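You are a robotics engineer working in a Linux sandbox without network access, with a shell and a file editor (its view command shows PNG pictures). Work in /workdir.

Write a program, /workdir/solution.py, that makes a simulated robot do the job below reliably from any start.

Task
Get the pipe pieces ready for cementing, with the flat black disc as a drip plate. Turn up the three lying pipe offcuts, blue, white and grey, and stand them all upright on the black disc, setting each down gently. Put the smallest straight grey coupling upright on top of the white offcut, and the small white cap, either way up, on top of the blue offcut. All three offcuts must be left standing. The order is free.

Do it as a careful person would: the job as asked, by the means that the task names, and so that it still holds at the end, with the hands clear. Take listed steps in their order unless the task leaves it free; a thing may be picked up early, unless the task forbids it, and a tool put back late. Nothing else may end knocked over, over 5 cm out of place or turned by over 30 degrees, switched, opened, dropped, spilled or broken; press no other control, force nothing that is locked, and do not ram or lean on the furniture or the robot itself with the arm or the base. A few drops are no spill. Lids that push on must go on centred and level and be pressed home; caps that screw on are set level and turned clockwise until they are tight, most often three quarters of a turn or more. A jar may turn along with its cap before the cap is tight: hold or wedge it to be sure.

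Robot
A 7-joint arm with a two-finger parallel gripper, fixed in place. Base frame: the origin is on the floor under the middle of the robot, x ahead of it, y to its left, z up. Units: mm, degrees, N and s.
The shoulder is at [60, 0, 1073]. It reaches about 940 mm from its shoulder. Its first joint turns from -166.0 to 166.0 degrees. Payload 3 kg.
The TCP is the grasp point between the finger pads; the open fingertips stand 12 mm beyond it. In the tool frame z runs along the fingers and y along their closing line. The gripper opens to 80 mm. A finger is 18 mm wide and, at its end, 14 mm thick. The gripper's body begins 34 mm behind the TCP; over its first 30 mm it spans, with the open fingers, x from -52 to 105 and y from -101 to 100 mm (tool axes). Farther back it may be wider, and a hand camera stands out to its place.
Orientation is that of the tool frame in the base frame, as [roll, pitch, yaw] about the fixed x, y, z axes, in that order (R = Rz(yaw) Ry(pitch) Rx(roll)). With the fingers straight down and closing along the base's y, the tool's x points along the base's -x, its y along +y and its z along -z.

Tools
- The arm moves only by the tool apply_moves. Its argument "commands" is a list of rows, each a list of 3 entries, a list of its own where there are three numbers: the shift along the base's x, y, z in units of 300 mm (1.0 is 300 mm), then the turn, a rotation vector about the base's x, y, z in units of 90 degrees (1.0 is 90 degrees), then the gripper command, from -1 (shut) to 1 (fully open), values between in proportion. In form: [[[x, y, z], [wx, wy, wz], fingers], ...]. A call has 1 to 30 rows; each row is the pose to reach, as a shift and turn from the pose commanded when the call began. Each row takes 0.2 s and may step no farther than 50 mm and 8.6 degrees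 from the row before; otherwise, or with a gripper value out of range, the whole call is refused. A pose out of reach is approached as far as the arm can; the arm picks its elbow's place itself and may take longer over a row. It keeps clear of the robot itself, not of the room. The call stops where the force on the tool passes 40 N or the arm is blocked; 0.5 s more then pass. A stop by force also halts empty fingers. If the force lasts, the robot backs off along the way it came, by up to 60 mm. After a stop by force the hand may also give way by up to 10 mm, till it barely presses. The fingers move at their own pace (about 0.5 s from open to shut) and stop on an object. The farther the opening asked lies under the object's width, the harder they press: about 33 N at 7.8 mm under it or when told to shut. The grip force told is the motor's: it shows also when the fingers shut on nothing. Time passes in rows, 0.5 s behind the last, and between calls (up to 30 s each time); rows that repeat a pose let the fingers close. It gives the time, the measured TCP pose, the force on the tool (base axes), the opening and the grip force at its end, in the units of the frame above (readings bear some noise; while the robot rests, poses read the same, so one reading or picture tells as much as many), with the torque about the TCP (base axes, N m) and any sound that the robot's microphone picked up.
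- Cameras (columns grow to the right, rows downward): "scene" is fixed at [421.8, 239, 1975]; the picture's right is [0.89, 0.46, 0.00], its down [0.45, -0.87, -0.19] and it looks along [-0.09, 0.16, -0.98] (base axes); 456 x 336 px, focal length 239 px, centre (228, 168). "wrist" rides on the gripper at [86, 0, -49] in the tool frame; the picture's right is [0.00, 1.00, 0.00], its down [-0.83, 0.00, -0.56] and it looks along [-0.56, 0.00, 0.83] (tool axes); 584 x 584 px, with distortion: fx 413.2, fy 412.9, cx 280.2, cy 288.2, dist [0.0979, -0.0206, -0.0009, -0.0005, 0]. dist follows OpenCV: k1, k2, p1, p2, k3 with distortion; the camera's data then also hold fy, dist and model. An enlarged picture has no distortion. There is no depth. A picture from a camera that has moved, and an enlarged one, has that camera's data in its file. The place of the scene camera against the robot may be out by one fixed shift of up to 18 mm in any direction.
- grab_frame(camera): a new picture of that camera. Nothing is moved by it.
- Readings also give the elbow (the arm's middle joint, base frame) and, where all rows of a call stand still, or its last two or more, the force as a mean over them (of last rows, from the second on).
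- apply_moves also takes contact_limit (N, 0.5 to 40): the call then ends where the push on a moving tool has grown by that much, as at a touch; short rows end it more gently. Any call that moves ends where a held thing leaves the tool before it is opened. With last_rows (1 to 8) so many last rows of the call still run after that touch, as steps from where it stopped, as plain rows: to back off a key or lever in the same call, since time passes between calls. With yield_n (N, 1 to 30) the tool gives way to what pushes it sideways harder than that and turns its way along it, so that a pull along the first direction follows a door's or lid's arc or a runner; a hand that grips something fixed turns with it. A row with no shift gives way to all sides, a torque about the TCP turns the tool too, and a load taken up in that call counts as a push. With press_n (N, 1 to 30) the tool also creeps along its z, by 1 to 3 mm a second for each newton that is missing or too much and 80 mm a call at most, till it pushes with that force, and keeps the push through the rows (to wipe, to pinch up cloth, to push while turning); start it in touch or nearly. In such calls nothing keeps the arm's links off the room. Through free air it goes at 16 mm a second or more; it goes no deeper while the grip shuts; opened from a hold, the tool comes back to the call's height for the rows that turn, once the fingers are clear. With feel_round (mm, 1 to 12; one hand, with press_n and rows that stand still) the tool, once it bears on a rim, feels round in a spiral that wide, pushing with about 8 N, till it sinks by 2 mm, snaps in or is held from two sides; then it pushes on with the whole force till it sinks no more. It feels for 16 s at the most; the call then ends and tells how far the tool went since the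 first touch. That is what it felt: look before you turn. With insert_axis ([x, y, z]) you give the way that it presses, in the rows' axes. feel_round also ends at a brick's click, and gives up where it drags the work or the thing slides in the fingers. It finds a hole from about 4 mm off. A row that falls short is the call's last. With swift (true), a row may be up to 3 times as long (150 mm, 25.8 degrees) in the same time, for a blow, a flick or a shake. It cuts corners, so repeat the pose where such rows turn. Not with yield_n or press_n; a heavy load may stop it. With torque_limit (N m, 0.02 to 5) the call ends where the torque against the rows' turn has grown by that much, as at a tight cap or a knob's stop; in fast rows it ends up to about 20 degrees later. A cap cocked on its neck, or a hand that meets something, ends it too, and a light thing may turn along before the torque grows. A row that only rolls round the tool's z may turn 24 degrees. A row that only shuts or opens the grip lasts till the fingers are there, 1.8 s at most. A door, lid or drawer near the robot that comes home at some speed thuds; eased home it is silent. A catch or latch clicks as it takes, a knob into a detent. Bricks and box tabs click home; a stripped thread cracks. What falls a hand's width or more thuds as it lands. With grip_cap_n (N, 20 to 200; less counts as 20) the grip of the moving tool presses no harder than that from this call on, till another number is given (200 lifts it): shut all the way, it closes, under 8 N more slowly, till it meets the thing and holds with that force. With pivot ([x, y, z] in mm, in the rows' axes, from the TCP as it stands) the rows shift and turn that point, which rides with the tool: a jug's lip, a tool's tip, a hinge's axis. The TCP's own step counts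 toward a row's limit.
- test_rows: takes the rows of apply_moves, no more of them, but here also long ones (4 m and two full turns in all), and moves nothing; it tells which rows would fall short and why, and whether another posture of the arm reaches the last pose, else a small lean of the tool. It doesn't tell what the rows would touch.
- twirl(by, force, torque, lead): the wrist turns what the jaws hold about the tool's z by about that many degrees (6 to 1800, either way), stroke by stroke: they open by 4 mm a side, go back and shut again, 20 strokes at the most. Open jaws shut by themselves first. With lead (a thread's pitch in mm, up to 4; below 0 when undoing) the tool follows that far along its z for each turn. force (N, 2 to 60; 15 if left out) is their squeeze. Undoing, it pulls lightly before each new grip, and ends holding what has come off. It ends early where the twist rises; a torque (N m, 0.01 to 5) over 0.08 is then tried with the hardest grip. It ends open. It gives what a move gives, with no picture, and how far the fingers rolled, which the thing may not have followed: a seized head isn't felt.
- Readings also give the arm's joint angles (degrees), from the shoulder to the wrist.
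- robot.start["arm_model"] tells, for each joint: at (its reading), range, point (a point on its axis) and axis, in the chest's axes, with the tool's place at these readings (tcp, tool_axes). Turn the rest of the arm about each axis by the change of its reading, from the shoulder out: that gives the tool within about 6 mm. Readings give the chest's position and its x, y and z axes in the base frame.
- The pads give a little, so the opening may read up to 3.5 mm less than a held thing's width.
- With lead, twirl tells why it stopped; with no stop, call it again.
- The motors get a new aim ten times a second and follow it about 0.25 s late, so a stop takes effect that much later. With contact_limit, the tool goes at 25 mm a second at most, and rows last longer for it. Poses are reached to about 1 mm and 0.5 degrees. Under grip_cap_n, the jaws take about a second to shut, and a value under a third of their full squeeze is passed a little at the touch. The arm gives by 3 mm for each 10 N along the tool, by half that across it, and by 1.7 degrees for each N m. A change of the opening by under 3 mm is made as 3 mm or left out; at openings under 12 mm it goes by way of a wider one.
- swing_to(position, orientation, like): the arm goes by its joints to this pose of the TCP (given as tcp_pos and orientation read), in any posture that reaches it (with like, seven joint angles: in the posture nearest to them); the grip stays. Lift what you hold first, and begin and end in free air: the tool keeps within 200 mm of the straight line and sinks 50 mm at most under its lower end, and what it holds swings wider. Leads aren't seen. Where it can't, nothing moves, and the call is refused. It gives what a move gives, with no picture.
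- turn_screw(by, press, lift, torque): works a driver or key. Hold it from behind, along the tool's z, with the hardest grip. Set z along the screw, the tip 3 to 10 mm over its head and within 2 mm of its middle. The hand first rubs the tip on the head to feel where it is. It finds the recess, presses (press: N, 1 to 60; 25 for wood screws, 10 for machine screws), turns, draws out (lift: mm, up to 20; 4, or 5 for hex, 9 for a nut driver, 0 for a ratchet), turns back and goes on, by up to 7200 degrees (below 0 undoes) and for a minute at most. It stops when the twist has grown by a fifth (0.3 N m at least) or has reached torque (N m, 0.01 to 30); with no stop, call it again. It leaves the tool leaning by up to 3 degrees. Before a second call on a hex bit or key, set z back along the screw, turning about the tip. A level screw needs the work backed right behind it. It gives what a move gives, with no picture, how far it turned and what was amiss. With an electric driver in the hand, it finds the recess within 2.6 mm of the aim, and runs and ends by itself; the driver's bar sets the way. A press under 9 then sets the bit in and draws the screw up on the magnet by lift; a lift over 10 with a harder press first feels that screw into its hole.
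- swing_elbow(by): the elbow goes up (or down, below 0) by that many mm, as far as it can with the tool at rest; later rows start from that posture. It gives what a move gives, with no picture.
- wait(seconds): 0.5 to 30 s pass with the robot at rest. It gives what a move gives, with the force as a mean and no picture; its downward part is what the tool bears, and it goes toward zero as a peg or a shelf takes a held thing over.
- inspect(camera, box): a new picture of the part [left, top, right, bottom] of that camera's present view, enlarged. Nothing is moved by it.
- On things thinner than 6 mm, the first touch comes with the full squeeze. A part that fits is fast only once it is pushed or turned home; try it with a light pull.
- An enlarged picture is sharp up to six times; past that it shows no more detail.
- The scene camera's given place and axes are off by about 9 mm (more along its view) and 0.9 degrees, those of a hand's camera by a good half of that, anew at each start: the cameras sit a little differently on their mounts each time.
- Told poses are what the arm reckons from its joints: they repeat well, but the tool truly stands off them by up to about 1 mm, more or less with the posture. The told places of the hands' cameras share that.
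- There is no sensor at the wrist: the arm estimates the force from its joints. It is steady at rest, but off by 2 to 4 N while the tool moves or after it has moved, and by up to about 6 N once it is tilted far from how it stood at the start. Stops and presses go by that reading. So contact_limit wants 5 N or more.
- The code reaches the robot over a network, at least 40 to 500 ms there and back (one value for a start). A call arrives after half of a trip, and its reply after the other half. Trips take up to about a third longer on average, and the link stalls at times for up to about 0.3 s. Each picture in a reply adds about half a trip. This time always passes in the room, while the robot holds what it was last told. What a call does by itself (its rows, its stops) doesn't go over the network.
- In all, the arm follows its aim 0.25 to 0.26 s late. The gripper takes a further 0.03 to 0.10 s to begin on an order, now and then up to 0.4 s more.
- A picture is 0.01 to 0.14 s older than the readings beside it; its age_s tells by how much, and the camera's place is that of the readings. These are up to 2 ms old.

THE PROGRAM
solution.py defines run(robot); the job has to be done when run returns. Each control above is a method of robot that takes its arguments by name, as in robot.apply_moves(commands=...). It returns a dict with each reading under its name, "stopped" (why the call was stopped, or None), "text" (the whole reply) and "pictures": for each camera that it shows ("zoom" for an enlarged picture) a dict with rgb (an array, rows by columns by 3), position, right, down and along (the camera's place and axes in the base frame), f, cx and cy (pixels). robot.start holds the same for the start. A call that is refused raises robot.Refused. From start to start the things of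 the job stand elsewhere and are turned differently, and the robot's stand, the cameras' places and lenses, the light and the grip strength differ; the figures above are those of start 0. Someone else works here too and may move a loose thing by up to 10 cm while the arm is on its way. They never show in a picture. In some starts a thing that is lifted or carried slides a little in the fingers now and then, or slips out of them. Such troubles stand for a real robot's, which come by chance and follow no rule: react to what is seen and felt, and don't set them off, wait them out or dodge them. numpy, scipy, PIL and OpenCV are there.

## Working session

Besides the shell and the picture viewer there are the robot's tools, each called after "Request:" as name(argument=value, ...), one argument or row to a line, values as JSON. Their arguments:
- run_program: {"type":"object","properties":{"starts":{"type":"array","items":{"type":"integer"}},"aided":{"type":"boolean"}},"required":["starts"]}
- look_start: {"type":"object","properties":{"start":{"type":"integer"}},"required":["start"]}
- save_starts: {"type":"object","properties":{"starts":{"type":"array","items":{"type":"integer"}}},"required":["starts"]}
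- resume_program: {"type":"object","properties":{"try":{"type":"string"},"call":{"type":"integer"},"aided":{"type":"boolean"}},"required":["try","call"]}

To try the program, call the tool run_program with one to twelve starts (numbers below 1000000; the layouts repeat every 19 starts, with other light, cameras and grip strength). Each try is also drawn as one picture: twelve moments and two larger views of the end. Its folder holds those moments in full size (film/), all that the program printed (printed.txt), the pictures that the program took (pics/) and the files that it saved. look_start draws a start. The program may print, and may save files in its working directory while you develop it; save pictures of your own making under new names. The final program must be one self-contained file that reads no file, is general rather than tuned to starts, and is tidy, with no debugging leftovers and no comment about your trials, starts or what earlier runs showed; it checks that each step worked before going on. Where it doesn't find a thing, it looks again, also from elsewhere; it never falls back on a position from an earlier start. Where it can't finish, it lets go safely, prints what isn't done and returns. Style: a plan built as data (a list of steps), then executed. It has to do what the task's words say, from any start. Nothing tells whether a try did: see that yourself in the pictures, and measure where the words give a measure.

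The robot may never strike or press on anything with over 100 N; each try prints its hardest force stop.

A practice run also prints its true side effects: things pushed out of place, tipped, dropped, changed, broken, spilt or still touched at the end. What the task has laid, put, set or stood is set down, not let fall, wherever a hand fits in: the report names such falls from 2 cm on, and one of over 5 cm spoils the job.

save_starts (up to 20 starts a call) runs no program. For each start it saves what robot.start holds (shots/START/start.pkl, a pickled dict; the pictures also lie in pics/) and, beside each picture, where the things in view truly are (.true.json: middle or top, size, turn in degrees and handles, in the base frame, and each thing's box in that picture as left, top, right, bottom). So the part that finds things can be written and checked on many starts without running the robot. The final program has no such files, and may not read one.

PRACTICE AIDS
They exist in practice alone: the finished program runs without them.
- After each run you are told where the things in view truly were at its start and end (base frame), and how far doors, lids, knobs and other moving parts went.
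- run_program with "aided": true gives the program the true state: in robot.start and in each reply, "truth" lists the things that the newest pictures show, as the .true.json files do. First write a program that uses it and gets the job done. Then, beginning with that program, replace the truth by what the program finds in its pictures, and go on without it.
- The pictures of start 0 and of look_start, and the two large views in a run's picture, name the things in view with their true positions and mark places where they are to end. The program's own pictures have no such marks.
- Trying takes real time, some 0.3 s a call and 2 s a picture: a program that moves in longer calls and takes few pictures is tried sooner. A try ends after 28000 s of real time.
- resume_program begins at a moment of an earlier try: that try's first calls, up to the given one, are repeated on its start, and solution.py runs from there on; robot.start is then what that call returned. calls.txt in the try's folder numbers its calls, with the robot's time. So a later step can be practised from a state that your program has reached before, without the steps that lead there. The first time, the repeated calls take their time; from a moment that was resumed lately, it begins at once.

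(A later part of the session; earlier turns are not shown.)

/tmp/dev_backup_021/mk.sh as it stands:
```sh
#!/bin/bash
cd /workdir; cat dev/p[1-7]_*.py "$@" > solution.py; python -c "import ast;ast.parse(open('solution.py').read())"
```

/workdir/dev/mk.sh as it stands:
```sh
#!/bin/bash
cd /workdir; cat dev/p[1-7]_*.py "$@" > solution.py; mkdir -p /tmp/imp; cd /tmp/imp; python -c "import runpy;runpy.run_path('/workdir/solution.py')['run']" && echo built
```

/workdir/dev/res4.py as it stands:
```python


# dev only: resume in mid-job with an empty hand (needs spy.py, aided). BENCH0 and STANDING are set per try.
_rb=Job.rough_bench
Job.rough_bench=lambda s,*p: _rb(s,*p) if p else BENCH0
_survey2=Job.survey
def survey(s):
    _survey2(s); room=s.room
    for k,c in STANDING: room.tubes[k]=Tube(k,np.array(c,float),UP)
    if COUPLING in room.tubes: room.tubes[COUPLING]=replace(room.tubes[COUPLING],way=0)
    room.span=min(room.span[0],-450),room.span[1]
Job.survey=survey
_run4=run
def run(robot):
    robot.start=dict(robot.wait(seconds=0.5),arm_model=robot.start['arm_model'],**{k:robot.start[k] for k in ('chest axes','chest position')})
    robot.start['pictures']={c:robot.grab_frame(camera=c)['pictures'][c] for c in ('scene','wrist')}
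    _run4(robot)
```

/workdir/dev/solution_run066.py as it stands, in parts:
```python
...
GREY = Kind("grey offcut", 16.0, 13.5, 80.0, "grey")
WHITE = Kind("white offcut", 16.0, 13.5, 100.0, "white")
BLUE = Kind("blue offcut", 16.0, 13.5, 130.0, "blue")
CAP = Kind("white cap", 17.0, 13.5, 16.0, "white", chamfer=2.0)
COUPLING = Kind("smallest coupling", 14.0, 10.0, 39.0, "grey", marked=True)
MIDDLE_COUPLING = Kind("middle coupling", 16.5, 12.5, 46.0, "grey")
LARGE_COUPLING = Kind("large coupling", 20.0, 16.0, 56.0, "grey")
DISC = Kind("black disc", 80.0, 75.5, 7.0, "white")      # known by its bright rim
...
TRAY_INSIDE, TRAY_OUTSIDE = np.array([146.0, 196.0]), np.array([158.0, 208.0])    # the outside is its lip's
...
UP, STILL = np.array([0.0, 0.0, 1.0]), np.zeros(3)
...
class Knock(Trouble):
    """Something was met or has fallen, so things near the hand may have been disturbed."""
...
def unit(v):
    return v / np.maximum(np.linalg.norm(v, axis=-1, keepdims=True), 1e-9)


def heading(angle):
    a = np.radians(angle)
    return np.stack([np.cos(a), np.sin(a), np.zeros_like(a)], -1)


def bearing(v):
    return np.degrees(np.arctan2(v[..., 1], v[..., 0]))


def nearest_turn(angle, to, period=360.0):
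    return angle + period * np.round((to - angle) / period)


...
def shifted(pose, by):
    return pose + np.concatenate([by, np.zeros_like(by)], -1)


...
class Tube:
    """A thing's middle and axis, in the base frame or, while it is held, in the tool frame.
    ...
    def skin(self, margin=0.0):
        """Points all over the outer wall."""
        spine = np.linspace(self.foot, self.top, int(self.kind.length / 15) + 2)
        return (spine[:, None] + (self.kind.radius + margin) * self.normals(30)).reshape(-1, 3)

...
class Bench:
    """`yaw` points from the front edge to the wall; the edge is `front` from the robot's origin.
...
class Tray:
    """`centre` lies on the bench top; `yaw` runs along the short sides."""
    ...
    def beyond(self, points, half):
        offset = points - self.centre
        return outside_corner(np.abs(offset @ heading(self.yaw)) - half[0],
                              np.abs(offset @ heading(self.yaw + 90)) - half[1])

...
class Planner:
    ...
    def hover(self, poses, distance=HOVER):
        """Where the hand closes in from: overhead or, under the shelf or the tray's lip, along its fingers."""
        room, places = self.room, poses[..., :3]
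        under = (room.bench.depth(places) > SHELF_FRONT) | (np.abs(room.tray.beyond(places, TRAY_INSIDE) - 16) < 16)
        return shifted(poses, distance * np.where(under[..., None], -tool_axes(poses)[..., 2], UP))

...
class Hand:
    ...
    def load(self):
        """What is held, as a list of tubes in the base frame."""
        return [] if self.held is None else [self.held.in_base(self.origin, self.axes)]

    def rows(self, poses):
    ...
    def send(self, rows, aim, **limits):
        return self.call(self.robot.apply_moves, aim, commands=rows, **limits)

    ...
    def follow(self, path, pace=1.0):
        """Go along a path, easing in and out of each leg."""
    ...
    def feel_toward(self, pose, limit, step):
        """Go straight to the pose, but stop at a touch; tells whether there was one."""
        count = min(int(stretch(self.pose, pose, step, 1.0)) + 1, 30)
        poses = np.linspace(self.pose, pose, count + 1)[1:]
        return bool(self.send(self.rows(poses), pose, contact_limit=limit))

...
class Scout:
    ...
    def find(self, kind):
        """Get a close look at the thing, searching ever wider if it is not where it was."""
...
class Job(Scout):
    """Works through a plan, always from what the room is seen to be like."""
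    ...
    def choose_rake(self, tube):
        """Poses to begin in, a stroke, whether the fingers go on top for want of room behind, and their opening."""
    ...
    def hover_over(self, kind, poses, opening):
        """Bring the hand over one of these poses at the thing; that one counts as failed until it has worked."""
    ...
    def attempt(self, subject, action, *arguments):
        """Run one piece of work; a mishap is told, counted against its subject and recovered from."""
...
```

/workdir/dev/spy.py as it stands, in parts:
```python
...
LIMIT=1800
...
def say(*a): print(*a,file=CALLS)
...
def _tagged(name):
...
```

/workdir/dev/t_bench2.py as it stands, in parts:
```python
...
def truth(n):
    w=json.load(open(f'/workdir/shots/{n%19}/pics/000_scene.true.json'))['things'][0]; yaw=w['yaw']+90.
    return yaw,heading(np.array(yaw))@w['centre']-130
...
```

```bash
cd /workdir && cat dev/fake.py; cat dev/rest.sh; cat dev/t_rest.py
```

```text
"""Offline stand-in: tracked kinematics, ideal vision, my own random moves and drops. python dev/fake.py first count [-v]"""
import pickle,glob,time,sys,json,io,contextlib,os,traceback
os.environ['OMP_NUM_THREADS']='1'; os.environ['OPENBLAS_NUM_THREADS']='1'
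SRC=os.environ.get('SRC','/workdir/dev')
for f in sorted(glob.glob(SRC+'/p[1-7]_*.py')): exec(open(f).read())
cv2.setNumThreads(1)
NAMES={(32,100):WHITE,(32,80):GREY,(32,130):BLUE,(34,16):CAP,(28,39):COUPLING,(33,46):MIDDLE_COUPLING,(40,56):LARGE_COUPLING,(150,6):DISC}
V='-v' in sys.argv
_L=pickle.load(open('/workdir/runs/033_start395/log.pkl','rb'))[12]['room']
def true_room(n):
    T={}
    for t in json.load(open(f'/workdir/shots/{n}/pics/000_scene.true.json'))['things']:
        k='size' in t and NAMES.get((int(t['size'][0]),int(t['size'][2])))
        if k: T[k]=t
    yaw=T[WHITE]['yaw']+90; w=np.r_[T[WHITE]['centre'][:2],860.]
    room=Room(Bench(yaw,w@heading(yaw)-124)); room.tray=Tray(w+110*heading(yaw)+330*heading(yaw+90),yaw+3)
    room.bench=replace(room.bench,low_from=room.bench.along(room.tray.centre)-208+40)
    def loc(u,v,z): return room.tray.centre+u*heading(yaw+3)+v*heading(yaw+93)+z*UP
    room.tubes={MIDDLE_COUPLING:standing(MIDDLE_COUPLING,loc(-91,125,4)),LARGE_COUPLING:standing(LARGE_COUPLING,loc(-26,60,4)),COUPLING:replace(standing(COUPLING,loc(-32,133,4)),way=1)}
    for k in (WHITE,GREY,BLUE): room.tubes[k]=Tube(k,np.array(T[k]['centre']),heading(yaw+90 if False else T[k]['yaw']+90))
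    for k in (CAP,DISC): room.tubes[k]=standing(k,np.r_[T[k]['centre'][:2],860.])
    for k,(u,v) in zip(ELBOW_ARMS,((55,-85),(70,15),(-40,-60))):
        room.elbows+=[Tube(k,loc(u,v,4+k.radius)+(k.length/2-k.radius)*heading(yaw+a),heading(yaw+a)) for a in (0,90)]
    return room
class Refused(Exception): pass
class Fake:
    Refused=Refused
    def __init__(s,seed):
        s.rng=np.random.default_rng(seed); n=seed%19
        m=[k for k in list(range(19))+list(range(100,140)) if k%19==n]; m=m[s.rng.integers(len(m))]
        s.start=pickle.load(open(f'/workdir/shots/{m}/start.pkl','rb')); s.room=true_room(n); s.arm=Arm(s.start)
        s.q=np.array(s.start['joint angles'],float); s.width=80.; s.held=None; s.calls=0; s.ev=[]; s.tests=0; s.minj6=99; s.hits=set()
        s.movee=s.rng.choice([COUPLING,COUPLING,CAP,BLUE,WHITE,GREY,DISC]) if s.rng.random()<0.7 else None
        s.slip=0.02*(s.rng.random()<0.5); s.label=s.rng.uniform(0,360); s.swings=0
    def fk(s,q=None):
        t,R,p,a=s.arm.forward((s.q if q is None else q)[None]); return t[0],R[0],p[0],a[0]
    def step(s,q,pos,R,pull=None):
        tcp,tool,points,axes=s.fk(q); e=np.r_[(pos-tcp)/600,Rotation.from_matrix(R@tool.T).as_rotvec()]
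        J=np.c_[np.cross(axes,tcp-points)/600,axes].T; free=np.ones(7); lo,hi=s.arm.range.T
        for _ in range(2):
            Jf=J*free; P=Jf.T@np.linalg.inv(Jf@Jf.T+2e-4*np.eye(6)); dq=P@e
            if pull is not None: dq=dq+pull-P@(J@pull)
            n=q+np.degrees(dq); out=(n<lo)|(n>hi)
            if not out.any(): break
            free[out]=0
        d=np.degrees(dq); return np.clip(q+d/max(1,np.abs(d).max()/15),lo,hi),np.abs(e).max()
    def reach(s,q,pos,R):
        for i in range(14):
            q,e=s.step(q,pos,R)
            if e<0.008 and i: return q,True
        return q,False
    def reply(s,stopped=None):
        t,R,_,_=s.fk(); s.calls+=1
        if V: print('    ',t.round(),s.job.hand.pose[3:].round() if hasattr(s,'job') else '',s.q.round().astype(int),round(s.width),stopped or '')
        return {'tcp_pos':t,'orientation':Rotation.from_matrix(R).as_euler('xyz',degrees=True),'grip_width':s.width,'joint angles':s.q.copy(),'stopped':stopped}
    def poses(s,commands):
        t,R,_,_=s.fk(); return [(t+300*np.array(r[0]),Rotation.from_rotvec(90*np.array(r[1]),degrees=True).as_matrix()@R) for r in commands]
    def test_rows(s,commands):
        s.tests+=1; q=s.q.copy(); p0,R0=s.fk()[:2]
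        for p,R in s.poses(commands):
            w=Rotation.from_matrix(R@R0.T).as_rotvec(); n=int(max(np.linalg.norm(p-p0)/50,np.linalg.norm(w)/.15))+1
            for a in np.arange(1,n+1)/n:
                q,ok=s.reach(q,p0+a*(p-p0),Rotation.from_rotvec(a*w).as_matrix()@R0)
                if not ok: return {'would fall short':1}
            p0,R0=p,R
        return {}
    def lowest(s,tube): return tube.skin()[:,2].min()+(1-FLAT)*tube.kind.radius*(not tube.upright)
    def support(s,tube):
        z=float(s.room.ground(tube.centre))
        return max([z]+[o.top[2] for k,o in s.room.tubes.items() if k!=DISC and o.upright and apart(o.top,tube.foot)<8])
    def apply_moves(s,commands,contact_limit=None):
        opening=(commands[-1][2]+1)*40
        for p,R in s.poses(commands):
            s.q,ok=s.reach(s.q,p,R); s.minj6=min(s.minj6,s.q[5])
            t,R,pts,ax=s.fk()
            if not ok: break
            links=np.array([pts[5],pts[5]+60*ax[5],pts[5]-60*ax[5],pts[5]-110*ax[4],pts[5]-220*ax[4],pts[3]])
            if s.room.distances(links).min()<54: s.hits.add('link'); V and print('LINK',s.room.distances(links).min(1).round())
            sh=PALM if contact_limit else hand_shape(s.width)
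            with s.room.without(getattr(s,'raking',None)): d=s.room.distances(t+sh[:,:3]@R.T)-np.maximum(sh[:,3]-9,0)
            if d.min()<-2: s.hits.add("hand"); V and print("HIT",d.min(1).round(),[k.name for k in s.room.tubes])
            if contact_limit and s.held:
                h=s.held.in_base(t,R)
                if s.lowest(h)<s.support(h): return s.reply('touch')
            if s.held and not contact_limit and s.slip and s.rng.random()<s.slip/4: s.drop(); return s.reply('lost')
            if s.movee in s.room.tubes and not s.held and np.linalg.norm(s.room.tubes[s.movee].centre-t)<130 and s.calls>20 and not contact_limit and hasattr(s,'surveyed'): s.move()
        t,R,_,_=s.fk()
        if opening<1 and not s.held:
            s.width=0.
            for k,tube in s.room.tubes.items():
                if k!=DISC and tube.distance(t)<3:
                    s.held=tube.in_tool(t,R); s.width=2*k.radius; del s.room.tubes[k]; break
        elif opening>=1:
            s.width=opening
            if s.held:
                h=s.held.in_base(t,R); s.held=None; z=s.support(h)
                if s.lowest(h)-z>20: s.hits.add('fall')
                s.room.tubes[h.kind]=replace(standing(h.kind,np.r_[h.centre[:2],z]),way=int(h.way*np.sign(h.axis[2]))) if h.upright else replace(h,centre=np.r_[h.centre[:2],z+FLAT*h.kind.radius],axis=heading(bearing(h.axis)))
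        return s.reply()
    def free(s,t,drop=False):
        r=s.room; sk=t.skin(3.); sk=sk[sk[:,2]>=t.centre[2]]
        if r.bench.depth(t.centre)<t.kind.radius+15 or r.bench.depth(t.centre)>520 or r.tray.distance(sk).min()<0 or len(set(r.tray.holds(sk)))>1: return False
        return all((o.kind==DISC or (o.distance(sk).min()>0 and t.distance(o.skin()).min()>0)) and not (DISC in (o.kind,t.kind) and (70-max(t.kind.length/2,t.kind.radius) if drop else 0)<apart(o.centre,t.centre)<85+max(t.kind.length,o.kind.length,34)/2) for o in list(r.tubes.values())+r.elbows if o.kind!=t.kind)
    def move(s):
        k,s.movee=s.movee,None; t=s.room.tubes[k]
        if any(s.room.stands_on(a,k) or s.room.stands_on(k,a) for a in s.room.tubes): return
        tcp,R,_,_=s.fk(); hand=tcp+hand_shape(s.width)[:,:3]@R.T
        for _ in range(30):
            n=replace(t,centre=t.centre+s.rng.uniform(40,100)*heading(s.rng.uniform(0,360)))
            if s.free(n) and s.room.tray.holds(n.centre)==s.room.tray.holds(t.centre) and n.distance(hand).min()>5:
                s.room.tubes[k]=n; s.ev.append('moved '+k.name); V and print('MOVED',k.name,n.centre.round()); return
    def drop(s):
        t,R,_,_=s.fk(); h=s.held.in_base(t,R); k=h.kind; low=h.upright and h.foot[2]<900
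        for i in range(300):
            c=h.centre+s.rng.normal(size=3)*((4 if low else 25)+i); c[2]=s.room.ground(c)
            n=replace(standing(k,c),way=int(h.way*(1 if low else s.rng.choice((1,-1))))) if k==CAP or (k==COUPLING and (low or s.rng.random()<.4)) else Tube(k,c+FLAT*k.radius*UP,heading(s.rng.uniform(0,360)),abs(h.way))
            if s.free(n,True) and n.distance(t+hand_shape(0.)[:,:3]@R.T).min()>0: break
        s.room.tubes[k]=n; s.held=None; s.width=0.; s.slip*=.5; s.ev.append('slip '+k.name); V and print('SLIP',k.name,n.centre.round(),n.axis.round(1))
    def swing_elbow(s,by):
        p,R,_,_=s.fk()
        for _ in range(40):
            tcp,_,pts,ax=s.fk(); J=np.c_[np.cross(ax,tcp-pts)/600,ax].T; n=np.linalg.svd(J)[2][-1]
            g=np.cross(ax[:3],pts[3]-pts[:3])[:,2]@n[:3]
            if abs(g)<45: break
            q,ok=s.reach(np.clip(s.q+2*np.sign(g)*n,*s.arm.range.T),p,R)
            if not ok: break
            s.q=q
        return s.reply()
    def swing_to(s,position,orientation,like):
        if s.held: raise Refused('load')
        q,ok=s.reach(np.array(like),np.array(position),Rotation.from_euler('xyz',orientation,degrees=True).as_matrix())
        if not ok: raise Refused('no posture')
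        s.q=q; s.swings+=1; V and print("SWING"); return s.reply()
    def wait(s,seconds): return s.reply()
    def grab_frame(s,camera):
        t,R,_,_=s.fk(); d=dict(s.start['pictures']['wrist']); d.update(right=R[:,1],along=R@CAMERA_LOOK,down=np.cross(R@CAMERA_LOOK,R[:,1])); s.ev_pics=getattr(s,'ev_pics',0)+1
        return {'pictures':{'wrist':d}}
def share(picture,t,view):
    p,w=outline(t.kind,t.centre[None],t.axis[None],picture.origin); _,wt,seen=(np.ones(1),np.sqrt(np.linalg.norm(picture.project(p+.1*w)-picture.project(p),axis=-1)),sample(view,picture.project(p)))
    return float((wt*seen).sum()/(wt.sum()+1e-9))
def seen_as(t,guess=None):
    if t.upright: return replace(t,axis=UP,way=guess.way if guess is not None else 0)
    f=1 if guess is None or guess.axis@t.axis>0 else -1
    return replace(t,axis=f*t.axis,way=guess.way if guess is not None else 0)
def refit(picture,tube,reach,view):
    t=F.room.tubes.get(tube.kind)
    if t is not None and np.abs(t.centre-tube.centre).max()<reach+3 and abs(t.axis@tube.axis)>.97: return Fit(seen_as(t,tube),.8,.8,share(picture,t,view))
    return Fit(tube,.1,.1,share(picture,tube,view))
def candidates(pictures,kinds,room,hiding=()):
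    out=[]
    for p in pictures:
        for k in kinds:
            t=F.room.tubes.get(k)
            if t is not None and np.linalg.norm(t.centre-p.origin)<650:
                view=p.view_past(hiding)
                for wall in F.room.tray.walls_between(p.origin,t.centre): p.cover(view,wall)
                out.append(Fit(seen_as(t),.8,.8,share(p,t,view)))
    return [f for f in out if f.good]
has_its_colour=lambda *a:True
find_bench=lambda *a:F.room.bench
find_tray=lambda *a:F.room.tray
find_elbows=lambda *a:list(F.room.elbows)
fit_tube=lambda p,t,*a:Fit(t,.8,.8,1.)
solve_mount=lambda s,h:(np.zeros(6),F.room.tubes[CAP].centre,0.)
fit_load=lambda p,h:Fit(h,.8,.8,1.)
def print_side(picture,tube,view):
    t=F.room.tubes[COUPLING]; n=t.normals(1)[int(F.label)]
    return int(t.way*np.sign(t.axis@tube.axis)) if unit(picture.origin-t.centre)@n>.45 else 0
Picture.tones=property(lambda s:np.zeros((584,584,2),np.float32))
_rake0=Job.rake
def _rake(s,kind):
    F.raking=kind
    try: _rake0(s,kind)
    finally: F.raking=None
def rake(s,kind):
    t=s.room.tubes[kind]; _,stroke,top,_=s.choose_rake(t); F.ev.append('rake'); _rake(s,kind)
    F.room.tubes[kind]=replace(F.room.tubes[kind],centre=F.room.tubes[kind].centre+(stroke-3*unit(stroke))*(.3 if top else 1))
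Job.rake=rake
def _tag(name):
    inner=getattr(Job,name)
    def f(s,*a,**k):
        print('>',name,*[getattr(x,'name',None) or x.thing.name for x in a if isinstance(x,(Kind,Step))]); r=inner(s,*a,**k)
        if name=='choose_grip': print('  GRIP',r and (r[0],r[1][0].round()))
        return r
    setattr(Job,name,f)
if V:
    for _n in ('survey','find','choose_grip','read_way_up','rake','pick','set_down','put_aside','recover'): _tag(_n)
_sv=Job.survey
def sv(s): _sv(s); F.surveyed=1
Job.survey=sv
_init=Job.__init__
def keep(s,*a): _init(s,*a); F.job=s
Job.__init__=keep
def one(seed):
    global F
    F=Fake(seed); t0=time.process_time(); out=io.StringIO()
    with contextlib.redirect_stdout(sys.stdout if V else out): run(F)
    r=F.room; ok=all(r.stands_on(s.thing,s.base) for s in PLAN) and r.tubes[COUPLING].way==1
    tr=Counter(l.replace('Trying again: ','')[:60] for l in out.getvalue().splitlines() if 'no longer' not in l and 'has moved' not in l)
    print(seed,'OK  ' if ok else 'FAIL',f'calls {F.calls} tests {F.tests} swings {F.swings} minj6 {F.minj6:.0f} cpu {time.process_time()-t0:.0f}',sorted(F.hits),F.ev,dict(tr),flush=True)
if __name__=='__main__':
    a,n=int(sys.argv[1]),int(sys.argv[2])
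    for seed in range(a,a+n): one(seed)
#!/bin/bash
# rest.sh KIND CATS first count(each of two halves) [variant]
cd /workdir; python dev/t_rest.py $1 $2 $3 $4 $5 > /tmp/r0.txt 2>&1 & python dev/t_rest.py $1 $2 $(($3+$4)) $4 $5 > /tmp/r1.txt 2>&1; wait
sort -s -k1,1 /tmp/r0.txt /tmp/r1.txt > /tmp/r.txt; cut -c1-3,4- /tmp/r.txt | awk '{n[$1]++; if($3=="ok")k[$1]++} END{for(c in n) printf "%s %d/%d  ",c,k[c],n[c]; print ""}'
grep -vE " ok .* m[0-2] .*top [0-2] cpu [0-9]+ *$" /tmp/r.txt | sed "s/, 'The print on.*//" | cut -c1-190
"""Fake jobs with one thing come to rest in an awkward place: python dev/t_rest.py KIND CATS first count [-v] [variant.py]"""
import sys; ARG=sys.argv[1:]; sys.argv=sys.argv[:1]+[a for a in ARG if a=='-v']
exec(open('/workdir/dev/fake.py').read().split("if __name__")[0])
_ri=Planner.route_ideas; Planner.route_ideas=lambda s,a,b: itertools.islice(_ri(s,a,b),70)
def true_gap(r,t):
    p=t.skin(); p=np.vstack([p,t.top,t.foot]); ins=r.tray.beyond(p,TRAY_INSIDE); g=[np.maximum(-ins,ins-4).min(),550-r.bench.depth(p).max()]
    g+=[min(o.distance(p).min(),t.distance(o.skin()).min()) for o in list(r.tubes.values())+r.elbows if o.kind not in (t.kind,DISC)]
    d=np.linalg.norm((p-r.tubes[DISC].centre)[:,:2],axis=1); on=apart(t.centre,r.tubes[DISC].centre)<70
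    return min(g+[1 if on else d.min()-76])
def slide(r,t,way,most):
    for _ in range(int(most*2)):
        n=replace(t,centre=t.centre+.5*way)
        if true_gap(r,n)<min(.2,true_gap(r,t)-.01): break
        t=n
    return t
def rake(s,kind):
    old=s.choose_rake; got=[]
    def spy(t): got.append(old(t)); return got[-1]
    s.choose_rake=spy
    try: _rake(s,kind)
    finally: del s.choose_rake
    stroke,top=got[0][1:3]; t=F.room.tubes[kind]; F.ev.append('top' if top else 'rake'); L=np.linalg.norm(stroke)-3
    F.room.tubes[kind]=slide(F.room,t,unit(stroke),L if not top else .3*L if t.upright else F.rng.uniform(-3,4))
Job.rake=rake
if V: _tag('rake')
for f in ARG:
    if f.endswith('.py'): exec(open(f).read())
def place(r,kind,cat,g):
    tr=r.tray; u,v=heading(tr.yaw),heading(tr.yaw+90); b=r.bench; a0=b.along(tr.centre); disc=r.tubes[DISC].centre
    while cat=='M':
        t=replace(r.tubes[kind],centre=r.tubes[kind].centre+g.uniform(60,100)*heading(g.uniform(0,360)))
        if true_gap(r,t)>3 and r.tray.holds(t.centre)==(kind==COUPLING) and b.depth(t.centre)>25: return t
    while 1:
        way,most=STILL,0
        if cat=='A': c=tr.centre+g.uniform(-150,120)*u-(205+kind.length/2+kind.radius)*v; way,most=v,100
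        if cat=='B': c=tr.centre+150*u-200*v; w=heading(tr.yaw-45+g.uniform(-60,40)); c=c+g.normal(size=3)*10+(kind.length/2+35)*w; way,most=-w,g.uniform(10,50)
        if cat=='C': c=b.point(g.uniform(400,530),a0-g.uniform(230,650)); way,most=heading(b.yaw),g.choice((0,150))
        if cat=='D': c=b.point(g.uniform(420,530),a0-g.uniform(100,230))
        if cat=='E': c=tr.centre+g.uniform(-120,40)*u+g.uniform(-170,170)*v; way,most=heading(g.uniform(0,360)),g.choice((0,100))
        if cat=='F': w=heading(g.uniform(0,360)); c=disc+g.choice((g.uniform(0,55),140))*w; way,most=-w,60*(apart(c,disc)>100)
        if cat=='G': c=b.point(g.uniform(15,70),a0-g.uniform(100,300))
        c[2]=r.ground(c); up=kind==CAP or (kind==COUPLING and g.random()<.25)
        t=replace(standing(kind,c),way=int(kind.marked*g.choice((1,-1)))) if up else Tube(kind,c+FLAT*kind.radius*UP,heading(g.uniform(0,360)),int(kind.marked))
        if true_gap(r,t)>.2 and r.tray.holds(c)==(cat=='E'): return slide(r,t,way,most)
def case(kind,cat,seed):
    global F
    F=Fake(seed); F.movee=None; F.slip=0; r=F.room; job=Job(F,PLAN); c=r.tubes[DISC].top; ah=bearing(c-job.planner.arm.shoulder)
    k=[s.thing for s in PLAN].index(kind); job.plan=PLAN[:k+1]; t0=time.process_time()
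    for s in PLAN[:k]: r.tubes[s.thing]=replace(standing(s.thing,c+s.spot[0]*heading(ah)+s.spot[1]*heading(ah+90) if s.base==DISC else r.tubes[s.base].top),way=int(s.thing.marked))
    t=r.tubes[kind]=place(r,kind,cat,np.random.default_rng([seed,ord(cat)]))
    def survey():
        room=job.room; room.bench=replace(r.bench,doubt=10,low_from=r.bench.along(r.tray.centre)-208); room.tray=r.tray; room.tubes=dict(r.tubes); room.elbows=r.elbows
        room.tubes[kind]=replace(t,way=t.way*(cat=='M'),axis=UP if t.upright else t.axis)
        pl=room.bench.along(np.array([room.tray.centre]+[u.centre for u in true_room(seed%19).tubes.values()])); room.span=pl.min(),pl.max()
    job.survey=survey; out=io.StringIO()
    with contextlib.redirect_stdout(sys.stdout if V else out): job.work()
    ok=all(r.stands_on(s.thing,s.base) for s in job.plan) and (k<3 or r.tubes[COUPLING].way==1)
    tr=Counter(l.replace('Trying again: ','').replace(kind.name,'it')[:40] for l in out.getvalue().splitlines())
    print(cat,seed,'ok  ' if ok else 'FAIL',f"yaw {r.bench.yaw:.0f} front {r.bench.front:.0f} d {r.bench.depth(t.centre):.0f} a {r.bench.along(t.centre-r.tray.centre):.0f}",'up' if t.upright else f"ax {(bearing(t.axis)-r.bench.yaw)%180:.0f}",
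          f"m{job.mishaps[kind]} calls {F.calls} rakes {F.ev.count('rake')} top {F.ev.count('top')} cpu {time.process_time()-t0:.0f}",sorted(F.hits) or '',dict(tr) or '',flush=True)
if __name__=='__main__':
    for seed in range(int(ARG[2]),int(ARG[2])+int(ARG[3])):
        for cat in ARG[1]:
            try: case(eval(ARG[0]),cat,seed)
            except BaseException as e:
                if type(e).__name__!='Done': raise
                print(cat,seed,e,flush=True)
```

```bash
cd /workdir && grep ROOM runs/069_start555/moves.txt; python - <<'E'
import pickle
L=pickle.load(open('runs/069_start555/log.pkl','rb'))
print(len(L)); r=L[13]['room']; print(r['bench'],r['tray'],r['warmth'],r['doubtful'])
for t in r['tubes']: print(t)
print(L[13]['truth'].keys())
E
grep -n "" runs/068_start552/calls.txt | sed -n '1,3p;60,130p' | cut -c1-200
```

```text
  ROOM Bench(yaw=np.float64(45.0), front=np.float64(380.0), top=860.0, doubt=10.0, low_from=np.float64(61.6242676450305)) Tray(centre=array([247.80579655, 629.1120926 , 860.        ]), yaw=np.float64(48.1243268420381), doubt=0.0) {'blue offcut': [686.6, 443.5, 925.0], 'large coupling': [185.3, 649.7, 892.0], 'middle coupling': [93.7, 644.6, 887.0], 'black disc': [677.1, 483.5, 863.5], 'grey offcut': [701.1, 503.6, 900.0], 'white offcut': [637.7, 502.9, 910.0], 'smallest coupling': [108.5, 722.2, 877.3], 'white cap': [598.1, 111.3, 868.0]} 6 (np.float64(-344.2463627625224), np.float64(433.95400568651206)) 0.43520236
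33
{'yaw': np.float64(45.0), 'front': np.float64(380.0), 'top': 860.0, 'doubt': 10.0, 'low_from': np.float64(61.6242676450305)} {'centre': array([247.80579655, 629.1120926 , 860.        ]), 'yaw': np.float64(48.1243268420381), 'doubt': 0.0} 0.43520236 []
('blue offcut', array([684., 439., 932.]), array([0., 0., 1.]))
('large coupling', array([185.34145971, 649.69373188, 892.        ]), array([0., 0., 1.]))
('middle coupling', array([ 93.72098981, 644.61759838, 887.        ]), array([0., 0., 1.]))
('black disc', array([677.12758461, 483.45579759, 863.5       ]), array([0., 0., 1.]))
('grey offcut', array([699., 501., 907.]), array([0., 0., 1.]))
('white offcut', array([636., 501., 917.]), array([0., 0., 1.]))
('smallest coupling', array([108.70665009, 723.89942121, 877.3       ]), array([-0.98987906, -0.14191351,  0.        ]))
('white cap', array([598.13011045, 111.29223543, 868.        ]), array([0., 0., 1.]))
dict_keys(['white offcut', 'black disc', 'smallest coupling', 'grey offcut', 'blue offcut', 'white cap', 'large coupling', 'middle coupling', 'tray'])
1:1 0.7 s test_rows
2:2 5.4 s apply_moves
3:3 6.6 s swing_elbow
60:60 129.5 s test_rows
61:61 133.2 s apply_moves
62:62 136.9 s apply_moves
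63:63 138.3 s wait
64:64 138.7 s grab_frame
65:65 140.7 s apply_moves
66:66 142.2 s apply_moves
67:67 145.0 s apply_moves
68:68 146.5 s apply_moves
69:69 148.2 s apply_moves
70:70 149.6 s wait
71:71 150.0 s grab_frame
72:72 151.8 s test_rows
73:73 153.7 s apply_moves
74:74 158.2 s apply_moves
75:75 162.3 s apply_moves
76:76 163.9 s swing_elbow
77:77 166.0 s apply_moves
78:78 167.4 s wait
79:79 167.8 s grab_frame
80:80 170.6 s apply_moves
81:81 172.5 s apply_moves
82:82 173.2 s test_rows
83:83 174.9 s apply_moves
84:84 176.4 s apply_moves
85:85 179.5 s apply_moves
86:86 182.6 s apply_moves
87:87 184.1 s apply_moves
88:88 185.8 s apply_moves
89:89 187.4 s apply_moves
90:90 188.8 s wait
91:91 189.2 s grab_frame
92:92 190.9 s test_rows
93:93 192.5 s apply_moves
94:94 194.0 s apply_moves
95:95 197.3 s apply_moves
96:96 200.6 s apply_moves
97:97 202.1 s apply_moves
98:98 203.8 s apply_moves
99:99 205.1 s wait
100:100 205.5 s grab_frame
101:101 206.6 s test_rows
102:102 208.0 s apply_moves
103:103 209.4 s wait
104:104 209.8 s grab_frame
105:105 212.8 s test_rows
106:106 214.7 s apply_moves
107:107 217.9 s apply_moves
108:108 220.6 s apply_moves
109:109 222.3 s apply_moves
110:110 223.7 s wait
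111:111 224.1 s grab_frame
112:112 230.7 s apply_moves
113:113 232.2 s apply_moves
114:114 241.8 s test_rows
115:115 243.5 s apply_moves
116:116 246.2 s apply_moves
117:117 249.3 s apply_moves
118:118 251.1 s apply_moves
119:119 252.5 s wait
120:120 252.9 s grab_frame
121:121 254.1 s test_rows
122:122 256.8 s apply_moves
123:123 258.1 s wait
124:124 258.5 s grab_frame
125:125 261.9 s apply_moves
126:126 262.3 s test_rows
127:127 264.4 s apply_moves
128:128 265.8 s wait
129:129 266.2 s grab_frame
130:130 272.8 s apply_moves
```

```bash
cd /workdir && cat > /tmp/h555b.py <<'E'


BENCH0=Bench(45.,386.,doubt=60.); LIMIT=900
def survey(s):
    room=s.room; s.hand.mount=np.array([1.32,.7,4.32,.08,.23,0]); room.warmth=.435
    room.bench=Bench(45.,380.,doubt=10.,low_from=61.6); room.tray=Tray(np.array([247.8,629.1,860]),48.12); room.span=(-450,434)
    for k,c in ((GREY,(699,501,907)),(WHITE,(636,501,917)),(BLUE,(684,439,932)),(LARGE_COUPLING,(185.3,649.7,892)),(MIDDLE_COUPLING,(93.7,644.6,887)),(DISC,(677.1,483.5,863.5)),(CAP,(598.1,111.3,868))): room.tubes[k]=Tube(k,np.array(c,float),UP)
    room.tubes[COUPLING]=Tube(COUPLING,np.array([108.7,723.9,877.3]),unit(np.array([-.99,-.14,0])))
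Job.survey=survey
Job.read_way_up=lambda s,k:None
def rake(self, kind):
    t=SPY.truth[kind.name]; s=self; say('  BEFORE',t['centre'],t['yaw'],t['tilt'],'seen',s.room.tubes[kind].centre.round(1),s.room.tubes[kind].axis.round(2),'wall',s.room.tray.beyond(s.room.tubes[kind].skin(),TRAY_INSIDE).max().round(1))
    hand, room = self.hand, self.room
    poses, stroke, on_top, opening = self.choose_rake(room.tubes[kind])
    self.past_strokes.append((room.tubes[kind].centre, stroke, on_top))
    pose = self.hover_over(kind, poses, opening)
    if hand.feel_toward(shifted(pose, 5 * on_top * UP), 6, 2.5):
        raise Knock(f"the hand met something over the {kind.name}")
    if on_top:
        hand.feel_toward(shifted(pose, -6 * UP), 5, 0.6)
        start=shifted(hand.pose,-2.5*UP); P=np.linspace(start,shifted(start,stroke),20); P=np.vstack([P[:1],P[:1],P])
        if hand.send(hand.rows(P),P[-1],contact_limit=25): raise Knock('met')
    elif hand.feel_toward(shifted(pose, stroke), 9, 2.5):
        raise Knock(f"the {kind.name} met something as it was drawn")
    room.tubes[kind] = replace(room.tubes[kind], centre=room.tubes[kind].centre + stroke*(.5 if on_top else 1))
    self.failed_poses.pop()
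    back = shifted(hand.pose, 6 * UP if on_top else -2 * unit(stroke))
    hand.follow([hand.pose, back, self.planner.hover(back)], 0.5)
Job.rake=rake
_tagged('rake')
def pick(s,kind,grip,poses):
    t=SPY.truth[kind.name]; say('  BEFORE pick',t['centre'],t['yaw'],t['tilt']); raise RuntimeError('enough')
Job.pick=pick
E
dev/mk.sh dev/spy.py dev/res4.py /tmp/h555b.py
```

```text
built
```

Request:
resume_program(
  try="068_start555",
  call=345,
  aided=true,
)

```text
start 555: the program ran to its end; ended at 614 s after 28 calls; force stops 0; side effects: coupling tipped; picture: runs/070_start555/film.png
truly, at the start (base frame, mm): pipe offcut middle [403.0, 318.0, 875.0], turned -45.0 degrees; reactor disc middle [677.0, 484.0, 863.0], turned -59.0 degrees; pipe coupling middle [127.0, 694.0, 884.0], turned -136.0 degrees; pipe offcut middle [530.0, 205.0, 875.0], turned -45.0 degrees; pipe offcut middle [633.0, 67.0, 875.0], turned -45.0 degrees; end cap middle [598.0, 112.0, 868.0], turned 135.0 degrees
truly, at the end (base frame, mm): pipe offcut middle [636.0, 501.0, 917.0], turned -148.0 degrees; reactor disc middle [677.0, 484.0, 863.0], turned -59.0 degrees; pipe coupling middle [134.0, 741.0, 878.0], turned 62.0 degrees; pipe offcut middle [699.0, 501.0, 907.0], turned -7.0 degrees; pipe offcut middle [684.0, 439.0, 932.0], turned 20.0 degrees; end cap middle [598.0, 112.0, 868.0], turned 135.0 degrees; pipe coupling middle [94.0, 646.0, 887.0], turned -121.0 degrees; pipe coupling middle [185.0, 651.0, 892.0], turned -131.0 degrees; pipe elbow middle [198.0, 755.0, 877.0], turned -126.0 degrees; parts tray middle [248.0, 629.0, 915.0], turned -132.0 degrees; pipe elbow middle [283.0, 690.0, 880.0], turned -138.0 degrees; pipe elbow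 middle [347.0, 623.0, 883.0], turned -122.0 degrees; cable gland middle [343.0, 894.0, 1189.0], turned -108.0 degrees; small parts bin middle [343.0, 894.0, 1200.0], turned -135.0 degrees; flare nut middle [421.0, 817.0, 1184.0], turned -155.0 degrees; small parts bin middle [421.0, 817.0, 1200.0], turned -135.0 degrees
Stopped early: RuntimeError('enough').
Not done: the smallest coupling is not seen standing on the white offcut.
Not done: the white cap is not seen standing on the blue offcut.
robot time 613.9 pictures 4
```

```bash
cd /workdir && cut -c1-230 runs/070_start555/moves.txt
```

```text
> 0 find smallest coupling
     570.2 3 [143.7, 699.4, 1052.1] [-180.0, -33.9, 146.3] [-0.3, -2.3, -0.6] 80.0 [80, 23, -4, 95, 41, 56, 89]  
  PIC 0 find smallest coupling
  SIGHT smallest coupling strict YES s=0.58 e=0.59 sh=1.00 col=True shift=[ 0.3 -0.1  0. ] err [ 0.  -0.2 -0.7] tilt 90/91
  WAY 0 [-0.99 -0.14  0.  ] {'tilt': 91, 'yaw': 100.0}
> 571.3 choose_grip smallest coupling smallest coupling
  GRIP None
> 571.3 choose_blocker smallest coupling
  BLOCKER None
> 571.3 rake smallest coupling
  BEFORE [109.0, 724.0, 878.0] 100.0 91 seen [109.  723.8 877.3] [-0.99 -0.14  0.  ] wall -6.2
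> 571.3 rake smallest coupling/choose_rake
  RAKE [121. 729. 901. -52. -30.  -0.] [35. 28.  0.] (False, 80.0)
     577.8 5 [120.9, 729.7, 966.7] [179.7, -30.4, 128.2] [0.2, -1.3, -0.6] 80.0 [89, 30, -7, 98, 43, 37, 104]  
  PIC 1 rake smallest coupling
  SIGHT smallest coupling loose YES s=0.62 e=0.60 sh=0.63 col=True shift=[-0.  -0.3  0. ] err [ 0.  -0.5 -0.7] tilt 90/91
     585.1 27 [121.3, 729.1, 900.9] [-179.9, -30.0, 128.0] [-1.1, -1.2, 1.2] 80.0 [87, 36, -4, 97, 46, 32, 99]  
  TRUTH moved smallest coupling [109.0, 724.0, 878.0] -> [134.0, 741.0, 878.0] 91
     589.5 19 [157.4, 757.3, 901.5] [-179.8, -29.9, 128.0] [-2.0, -2.2, -1.2] 80.0 [84, 42, -5, 88, 44, 37, 101]  
     590.6 3 [155.4, 755.5, 901.5] [-179.9, -30.0, 128.0] [-1.4, -2.3, -0.8] 80.0 [84, 41, -5, 88, 44, 37, 100]  
     592.4 6 [156.8, 756.7, 965.8] [-179.8, -29.9, 128.0] [-0.2, -1.7, -0.7] 80.0 [87, 36, -9, 88, 42, 42, 104]  
> 592.4 find smallest coupling
     594.3 5 [178.6, 725.6, 1053.0] [179.8, -34.0, 143.5] [-2.1, -0.8, -0.7] 80.0 [79, 29, -6, 86, 41, 59, 91]  
  PIC 2 find smallest coupling
  SIGHT smallest coupling strict no s=0.32 e=0.33 sh=1.00 col=None shift=[-7.6 -9.6  0. ] err [ 2.9  0.6 -0.7] tilt 90/91
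     599.5 3 [176.5, 722.3, 1057.5] [179.8, -34.1, 143.5] [-0.7, 0.1, -2.3] 80.0 [79, 28, -6, 87, 41, 59, 91]  
     602.3 11 [150.2, 657.7, 1069.7] [179.9, -23.4, -163.2] [-0.5, 0.3, -1.7] 80.0 [77, 29, -1, 78, 20, 86, 56]  
     605.1 11 [121.9, 592.9, 1082.4] [179.9, -13.4, -109.4] [-2.0, -0.1, -0.2] 80.0 [81, 16, 3, 93, 2, 84, 12]  
     608.3 13 [105.8, 627.0, 1081.0] [-180.0, -23.5, -42.9] [-0.2, -2.2, -1.0] 80.0 [83, 25, 11, 81, -21, 92, -41]  
     611.4 13 [87.8, 663.0, 1078.7] [-180.0, -34.1, 24.4] [0.1, -3.3, 1.1] 80.0 [82, 15, 14, 103, -43, 58, -87]  
     612.8 4 [96.0, 722.8, 1051.8] [179.9, -34.0, 24.3] [-0.3, -3.0, -0.1] 80.0 [83, 27, 13, 89, -45, 60, -88]  
  PIC 3 find smallest coupling
  SIGHT smallest coupling strict YES s=0.62 e=0.58 sh=1.00 col=True shift=[-0.1  0.5  0. ] err [ 0.6  0.  -0.7] tilt 90/91
  WAY 0 [-0.87  0.49  0.  ] {'tilt': 91, 'yaw': 62.0}
> 613.9 choose_grip smallest coupling smallest coupling
  GRIP (Grip(lean=-75, depth=1.1142857142857143, opening=36.0, askew=False), array([151., 732., 880., 151.,  15.,   0.]))
  BEFORE pick [134.0, 741.0, 878.0] 62.0 91
END 613.9
```

```bash
cd /workdir && cat >> /tmp/h555b.py <<'E'
_rp=rake_poses
def rake_poses(tube,pull,m,opening,on_top): 
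    r=_rp(tube,pull,m,opening,on_top); return r if on_top else r[:0]
def work(s):
    s.survey(); s.find(COUPLING)
    for i,(turn,L) in enumerate(((0,26),(90,26),(0,-26),(90,-20),(30,26),(60,26))):
        t=s.room.tubes[COUPLING]; a=nearest_turn(bearing(t.axis),8,180)
        s.strokes=lambda tube:[L*heading(a-turn)]
        s.attempt(None,s.rake,COUPLING); s.attempt(None,s.find,COUPLING)
    t=SPY.truth[COUPLING.name]; say('  BEFORE end',t['centre'],t['yaw'],t['tilt'])
Job.work=work
E
dev/mk.sh dev/spy.py dev/res4.py /tmp/h555b.py
```

```text
built
```

Request:
resume_program(
  try="068_start555",
  call=345,
  aided=true,
)

```text
start 555: the program ran to its end; ended at 692 s after 78 calls; force stops 0; side effects: coupling tipped; picture: runs/071_start555/film.png
truly, at the start (base frame, mm): pipe offcut middle [403.0, 318.0, 875.0], turned -45.0 degrees; reactor disc middle [677.0, 484.0, 863.0], turned -59.0 degrees; pipe coupling middle [127.0, 694.0, 884.0], turned -136.0 degrees; pipe offcut middle [530.0, 205.0, 875.0], turned -45.0 degrees; pipe offcut middle [633.0, 67.0, 875.0], turned -45.0 degrees; end cap middle [598.0, 112.0, 868.0], turned 135.0 degrees
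truly, at the end (base frame, mm): pipe offcut middle [636.0, 501.0, 917.0], turned -148.0 degrees; reactor disc middle [677.0, 484.0, 863.0], turned -59.0 degrees; pipe coupling middle [105.0, 722.0, 879.0], turned -100.0 degrees; pipe offcut middle [699.0, 501.0, 907.0], turned -7.0 degrees; pipe offcut middle [684.0, 439.0, 932.0], turned 20.0 degrees; end cap middle [598.0, 112.0, 868.0], turned 135.0 degrees; pipe coupling middle [185.0, 651.0, 892.0], turned -131.0 degrees; pipe coupling middle [94.0, 646.0, 887.0], turned -121.0 degrees; pipe elbow middle [198.0, 755.0, 877.0], turned -126.0 degrees; parts tray middle [247.0, 629.0, 915.0], turned -132.0 degrees; pipe elbow middle [283.0, 690.0, 880.0], turned -138.0 degrees; pipe elbow middle [347.0, 623.0, 883.0], turned -122.0 degrees; cable gland middle [343.0, 894.0, 1189.0], turned -108.0 degrees; small parts bin middle [343.0, 894.0, 1200.0], turned -135.0 degrees; flare nut middle [421.0, 817.0, 1184.0], turned -155.0 degrees; small parts bin middle [421.0, 817.0, 1200.0], turned -135.0 degrees
Trying again: found no way to take the smallest coupling.
Trying again: found no way to take the smallest coupling.
Not done: the smallest coupling is not seen standing on the white offcut.
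Not done: the white cap is not seen standing on the blue offcut.
robot time 691.7 pictures 11
```

```bash
cd /workdir && d=$(ls -d runs/*_start555 | tail -1); echo $d; grep -A9 "BEFORE" $d/moves.txt | grep -v "^>\|PIC\|^--" | cut -c1-190
```

```text
runs/071_start555
  BEFORE [109.0, 724.0, 878.0] 100.0 91 seen [109.  723.4 877.3] [-0.99 -0.15  0.  ] wall -6.4
  RAKE [105. 726. 906. -37. -20.   0.] [29.  4.  0.] (True, 0.0)
     573.0 2 [143.6, 699.7, 1052.2] [179.9, -33.9, 146.3] [-0.3, -2.1, -0.9] 0.0 [80, 23, -4, 95, 41, 56, 89]  
     574.7 5 [105.5, 726.5, 970.7] [179.7, -20.3, 143.5] [-0.5, -1.3, 0.9] 0.0 [90, 33, -9, 90, 29, 50, 103]  
  SIGHT smallest coupling loose unseen s=0.30 e=0.00 sh=0.02 col=None shift=[ 0.5 -0.9  0. ] err [ 0.5 -1.5 -0.7] tilt 90/91
     581.6 25 [106.1, 726.0, 910.7] [-179.7, -19.9, 143.3] [-0.8, -0.5, 0.7] 0.0 [89, 38, -7, 91, 31, 46, 100]  
     584.2 19 [106.4, 725.6, 908.6] [-179.7, -19.9, 143.3] [-1.2, -0.7, 0.1] 0.0 [89, 38, -7, 91, 31, 45, 100] stopped in row 10: the force on the tool changed by as much as was asked; the c
  TRUTH moved smallest coupling [109.0, 724.0, 878.0] -> [134.0, 733.0, 879.0] 87
  BEFORE [136.0, 721.0, 879.0] -80.0 88 seen [137.3 720.7 877.3] [-1.   -0.09  0.  ] wall -29.0
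  RAKE [137. 674. 906.   5. -20.   0.] [  3. -29.   0.] (True, 80.0)
     599.2 9 [136.8, 673.9, 970.2] [179.9, -20.3, -175.0] [-0.7, 0.4, 0.1] 79.8 [81, 32, -3, 88, 23, 68, 63]  
  SIGHT smallest coupling loose YES s=0.53 e=0.51 sh=1.00 col=True shift=[-0.3  0.2  0. ] err [ 1.  -0.1 -1.7] tilt 90/88
     605.9 24 [136.8, 673.5, 911.4] [-179.7, -19.9, -175.2] [-1.9, -0.9, -0.3] 79.8 [81, 36, -2, 90, 23, 62, 62]  
     609.0 20 [137.6, 673.7, 907.2] [179.5, -19.6, -174.5] [-1.6, 0.3, -0.7] 79.8 [81, 36, -2, 91, 23, 60, 61] stopped in row 13: the force on the tool changed by as much as was asked; the c
  TRUTH moved smallest coupling [136.0, 721.0, 879.0] -> [138.0, 705.0, 879.0] 85
     614.0 22 [140.9, 644.4, 906.5] [179.4, -20.0, -174.6] [-0.4, -1.4, 2.8] 79.5 [80, 31, -2, 99, 24, 58, 59]  
  BEFORE [136.0, 702.0, 879.0] -86.0 92 seen [136.4 702.3 877.3] [-1.   -0.07  0.  ] wall -40.5
  RAKE [133. 702. 909.  94.   0.  38.] [-29.  -2.  -0.] (True, 0.0)
     621.6 2 [143.3, 707.6, 1057.4] [-179.8, -22.1, -171.6] [-1.5, -2.1, -2.2] 0.0 [78, 38, 0, 66, 21, 85, 66]  
     625.8 17 [132.3, 701.5, 974.0] [141.7, -0.1, -85.8] [-0.3, -1.4, 0.3] 0.0 [64, 43, 17, 74, 26, 78, -26]  
  SIGHT smallest coupling loose YES s=0.56 e=0.54 sh=1.00 col=True shift=[-1.2  1.2  0. ] err [-0.8  1.5 -1.7] tilt 90/92
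     632.6 25 [133.3, 701.7, 914.1] [142.0, 0.2, -85.7] [-1.3, 0.0, 0.3] 0.0 [64, 47, 17, 76, 25, 73, -28]  
     635.5 18 [133.5, 703.0, 911.1] [142.1, 0.2, -85.7] [-1.6, 0.1, 0.1] 0.0 [64, 48, 17, 75, 25, 72, -28] stopped in row 11: the force on the tool changed by as much as was asked; the comma
  TRUTH moved smallest coupling [136.0, 703.0, 879.0] -> [109.0, 701.0, 879.0] 92
  BEFORE [108.0, 700.0, 879.0] -86.0 92 seen [108.  700.5 877.3] [-1.   -0.09  0.  ] wall -20.7
  RAKE [104. 698. 910. -40. -30. -20.] [-2. 23. -0.] (True, 0.0)
     650.7 2 [117.6, 707.3, 1057.6] [-179.7, -22.2, -50.1] [-1.5, -1.2, -2.2] 0.0 [87, 50, 7, 44, -20, 104, -40]  
     652.5 4 [79.4, 669.4, 1056.5] [-179.6, -22.2, -50.2] [-0.4, -0.6, -1.5] 0.0 [87, 36, 9, 66, -18, 96, -34]  
     653.7 3 [79.5, 669.5, 1073.2] [-179.7, -22.2, -50.1] [-0.7, -0.8, -2.7] 0.0 [87, 36, 9, 64, -18, 98, -34]  
     657.5 16 [78.8, 670.8, 1031.1] [-168.9, -25.5, -139.4] [-1.8, -0.4, -0.4] 0.0 [84, 48, 3, 50, 8, 108, 44]  
     661.3 16 [78.5, 672.2, 990.4] [-157.4, -28.0, 129.2] [-0.7, -0.4, -0.6] 0.0 [84, 27, -4, 96, 42, 65, 104]  
     662.4 3 [76.9, 672.2, 975.5] [-157.4, -28.0, 129.1] [-0.9, -1.0, -0.2] 0.0 [85, 28, -6, 96, 44, 64, 103]  
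     663.8 4 [103.2, 697.5, 974.2] [-156.8, -27.9, 128.9] [-1.4, -0.6, -0.1] 0.0 [83, 34, -6, 87, 43, 68, 104]  
  BEFORE [105.0, 722.0, 879.0] -100.0 92 seen [105.1 722.3 877.3] [-1.   -0.06  0.  ] wall -3.9
  TROUBLE found no way to take the smallest coupling
  TROUBLE found no way to take the smallest coupling
     687.8 3 [141.0, 698.7, 1052.1] [179.9, -33.8, 146.6] [0.0, -2.4, 0.0] 79.6 [80, 23, -4, 95, 41, 56, 89]  
  SIGHT smallest coupling strict YES s=0.57 e=0.54 sh=1.00 col=True shift=[-0.  -0.1  0. ] err [ 0.1  0.2 -1.7] tilt 90/92
  WAY 0 [-1.   -0.07  0.  ] {'tilt': 92, 'yaw': -100.0}
  BEFORE [105.0, 722.0, 879.0] -100.0 92 seen [105.1 722.2 877.3] [-1.   -0.07  0.  ] wall -3.9
  TROUBLE found no way to take the smallest coupling
  TROUBLE found no way to take the smallest coupling
     690.6 3 [139.4, 698.8, 1052.3] [179.9, -33.9, 146.7] [0.6, -1.9, -0.2] 79.6 [80, 23, -4, 95, 41, 56, 89]  
  SIGHT smallest coupling strict YES s=0.59 e=0.56 sh=1.00 col=True shift=[-0.1  0.   0. ] err [-0.   0.2 -1.7] tilt 90/92
  WAY 0 [-1.   -0.07  0.  ] {'tilt': 92, 'yaw': -100.0}
  BEFORE end [105.0, 722.0, 879.0] -100.0 92
END 691.7
```

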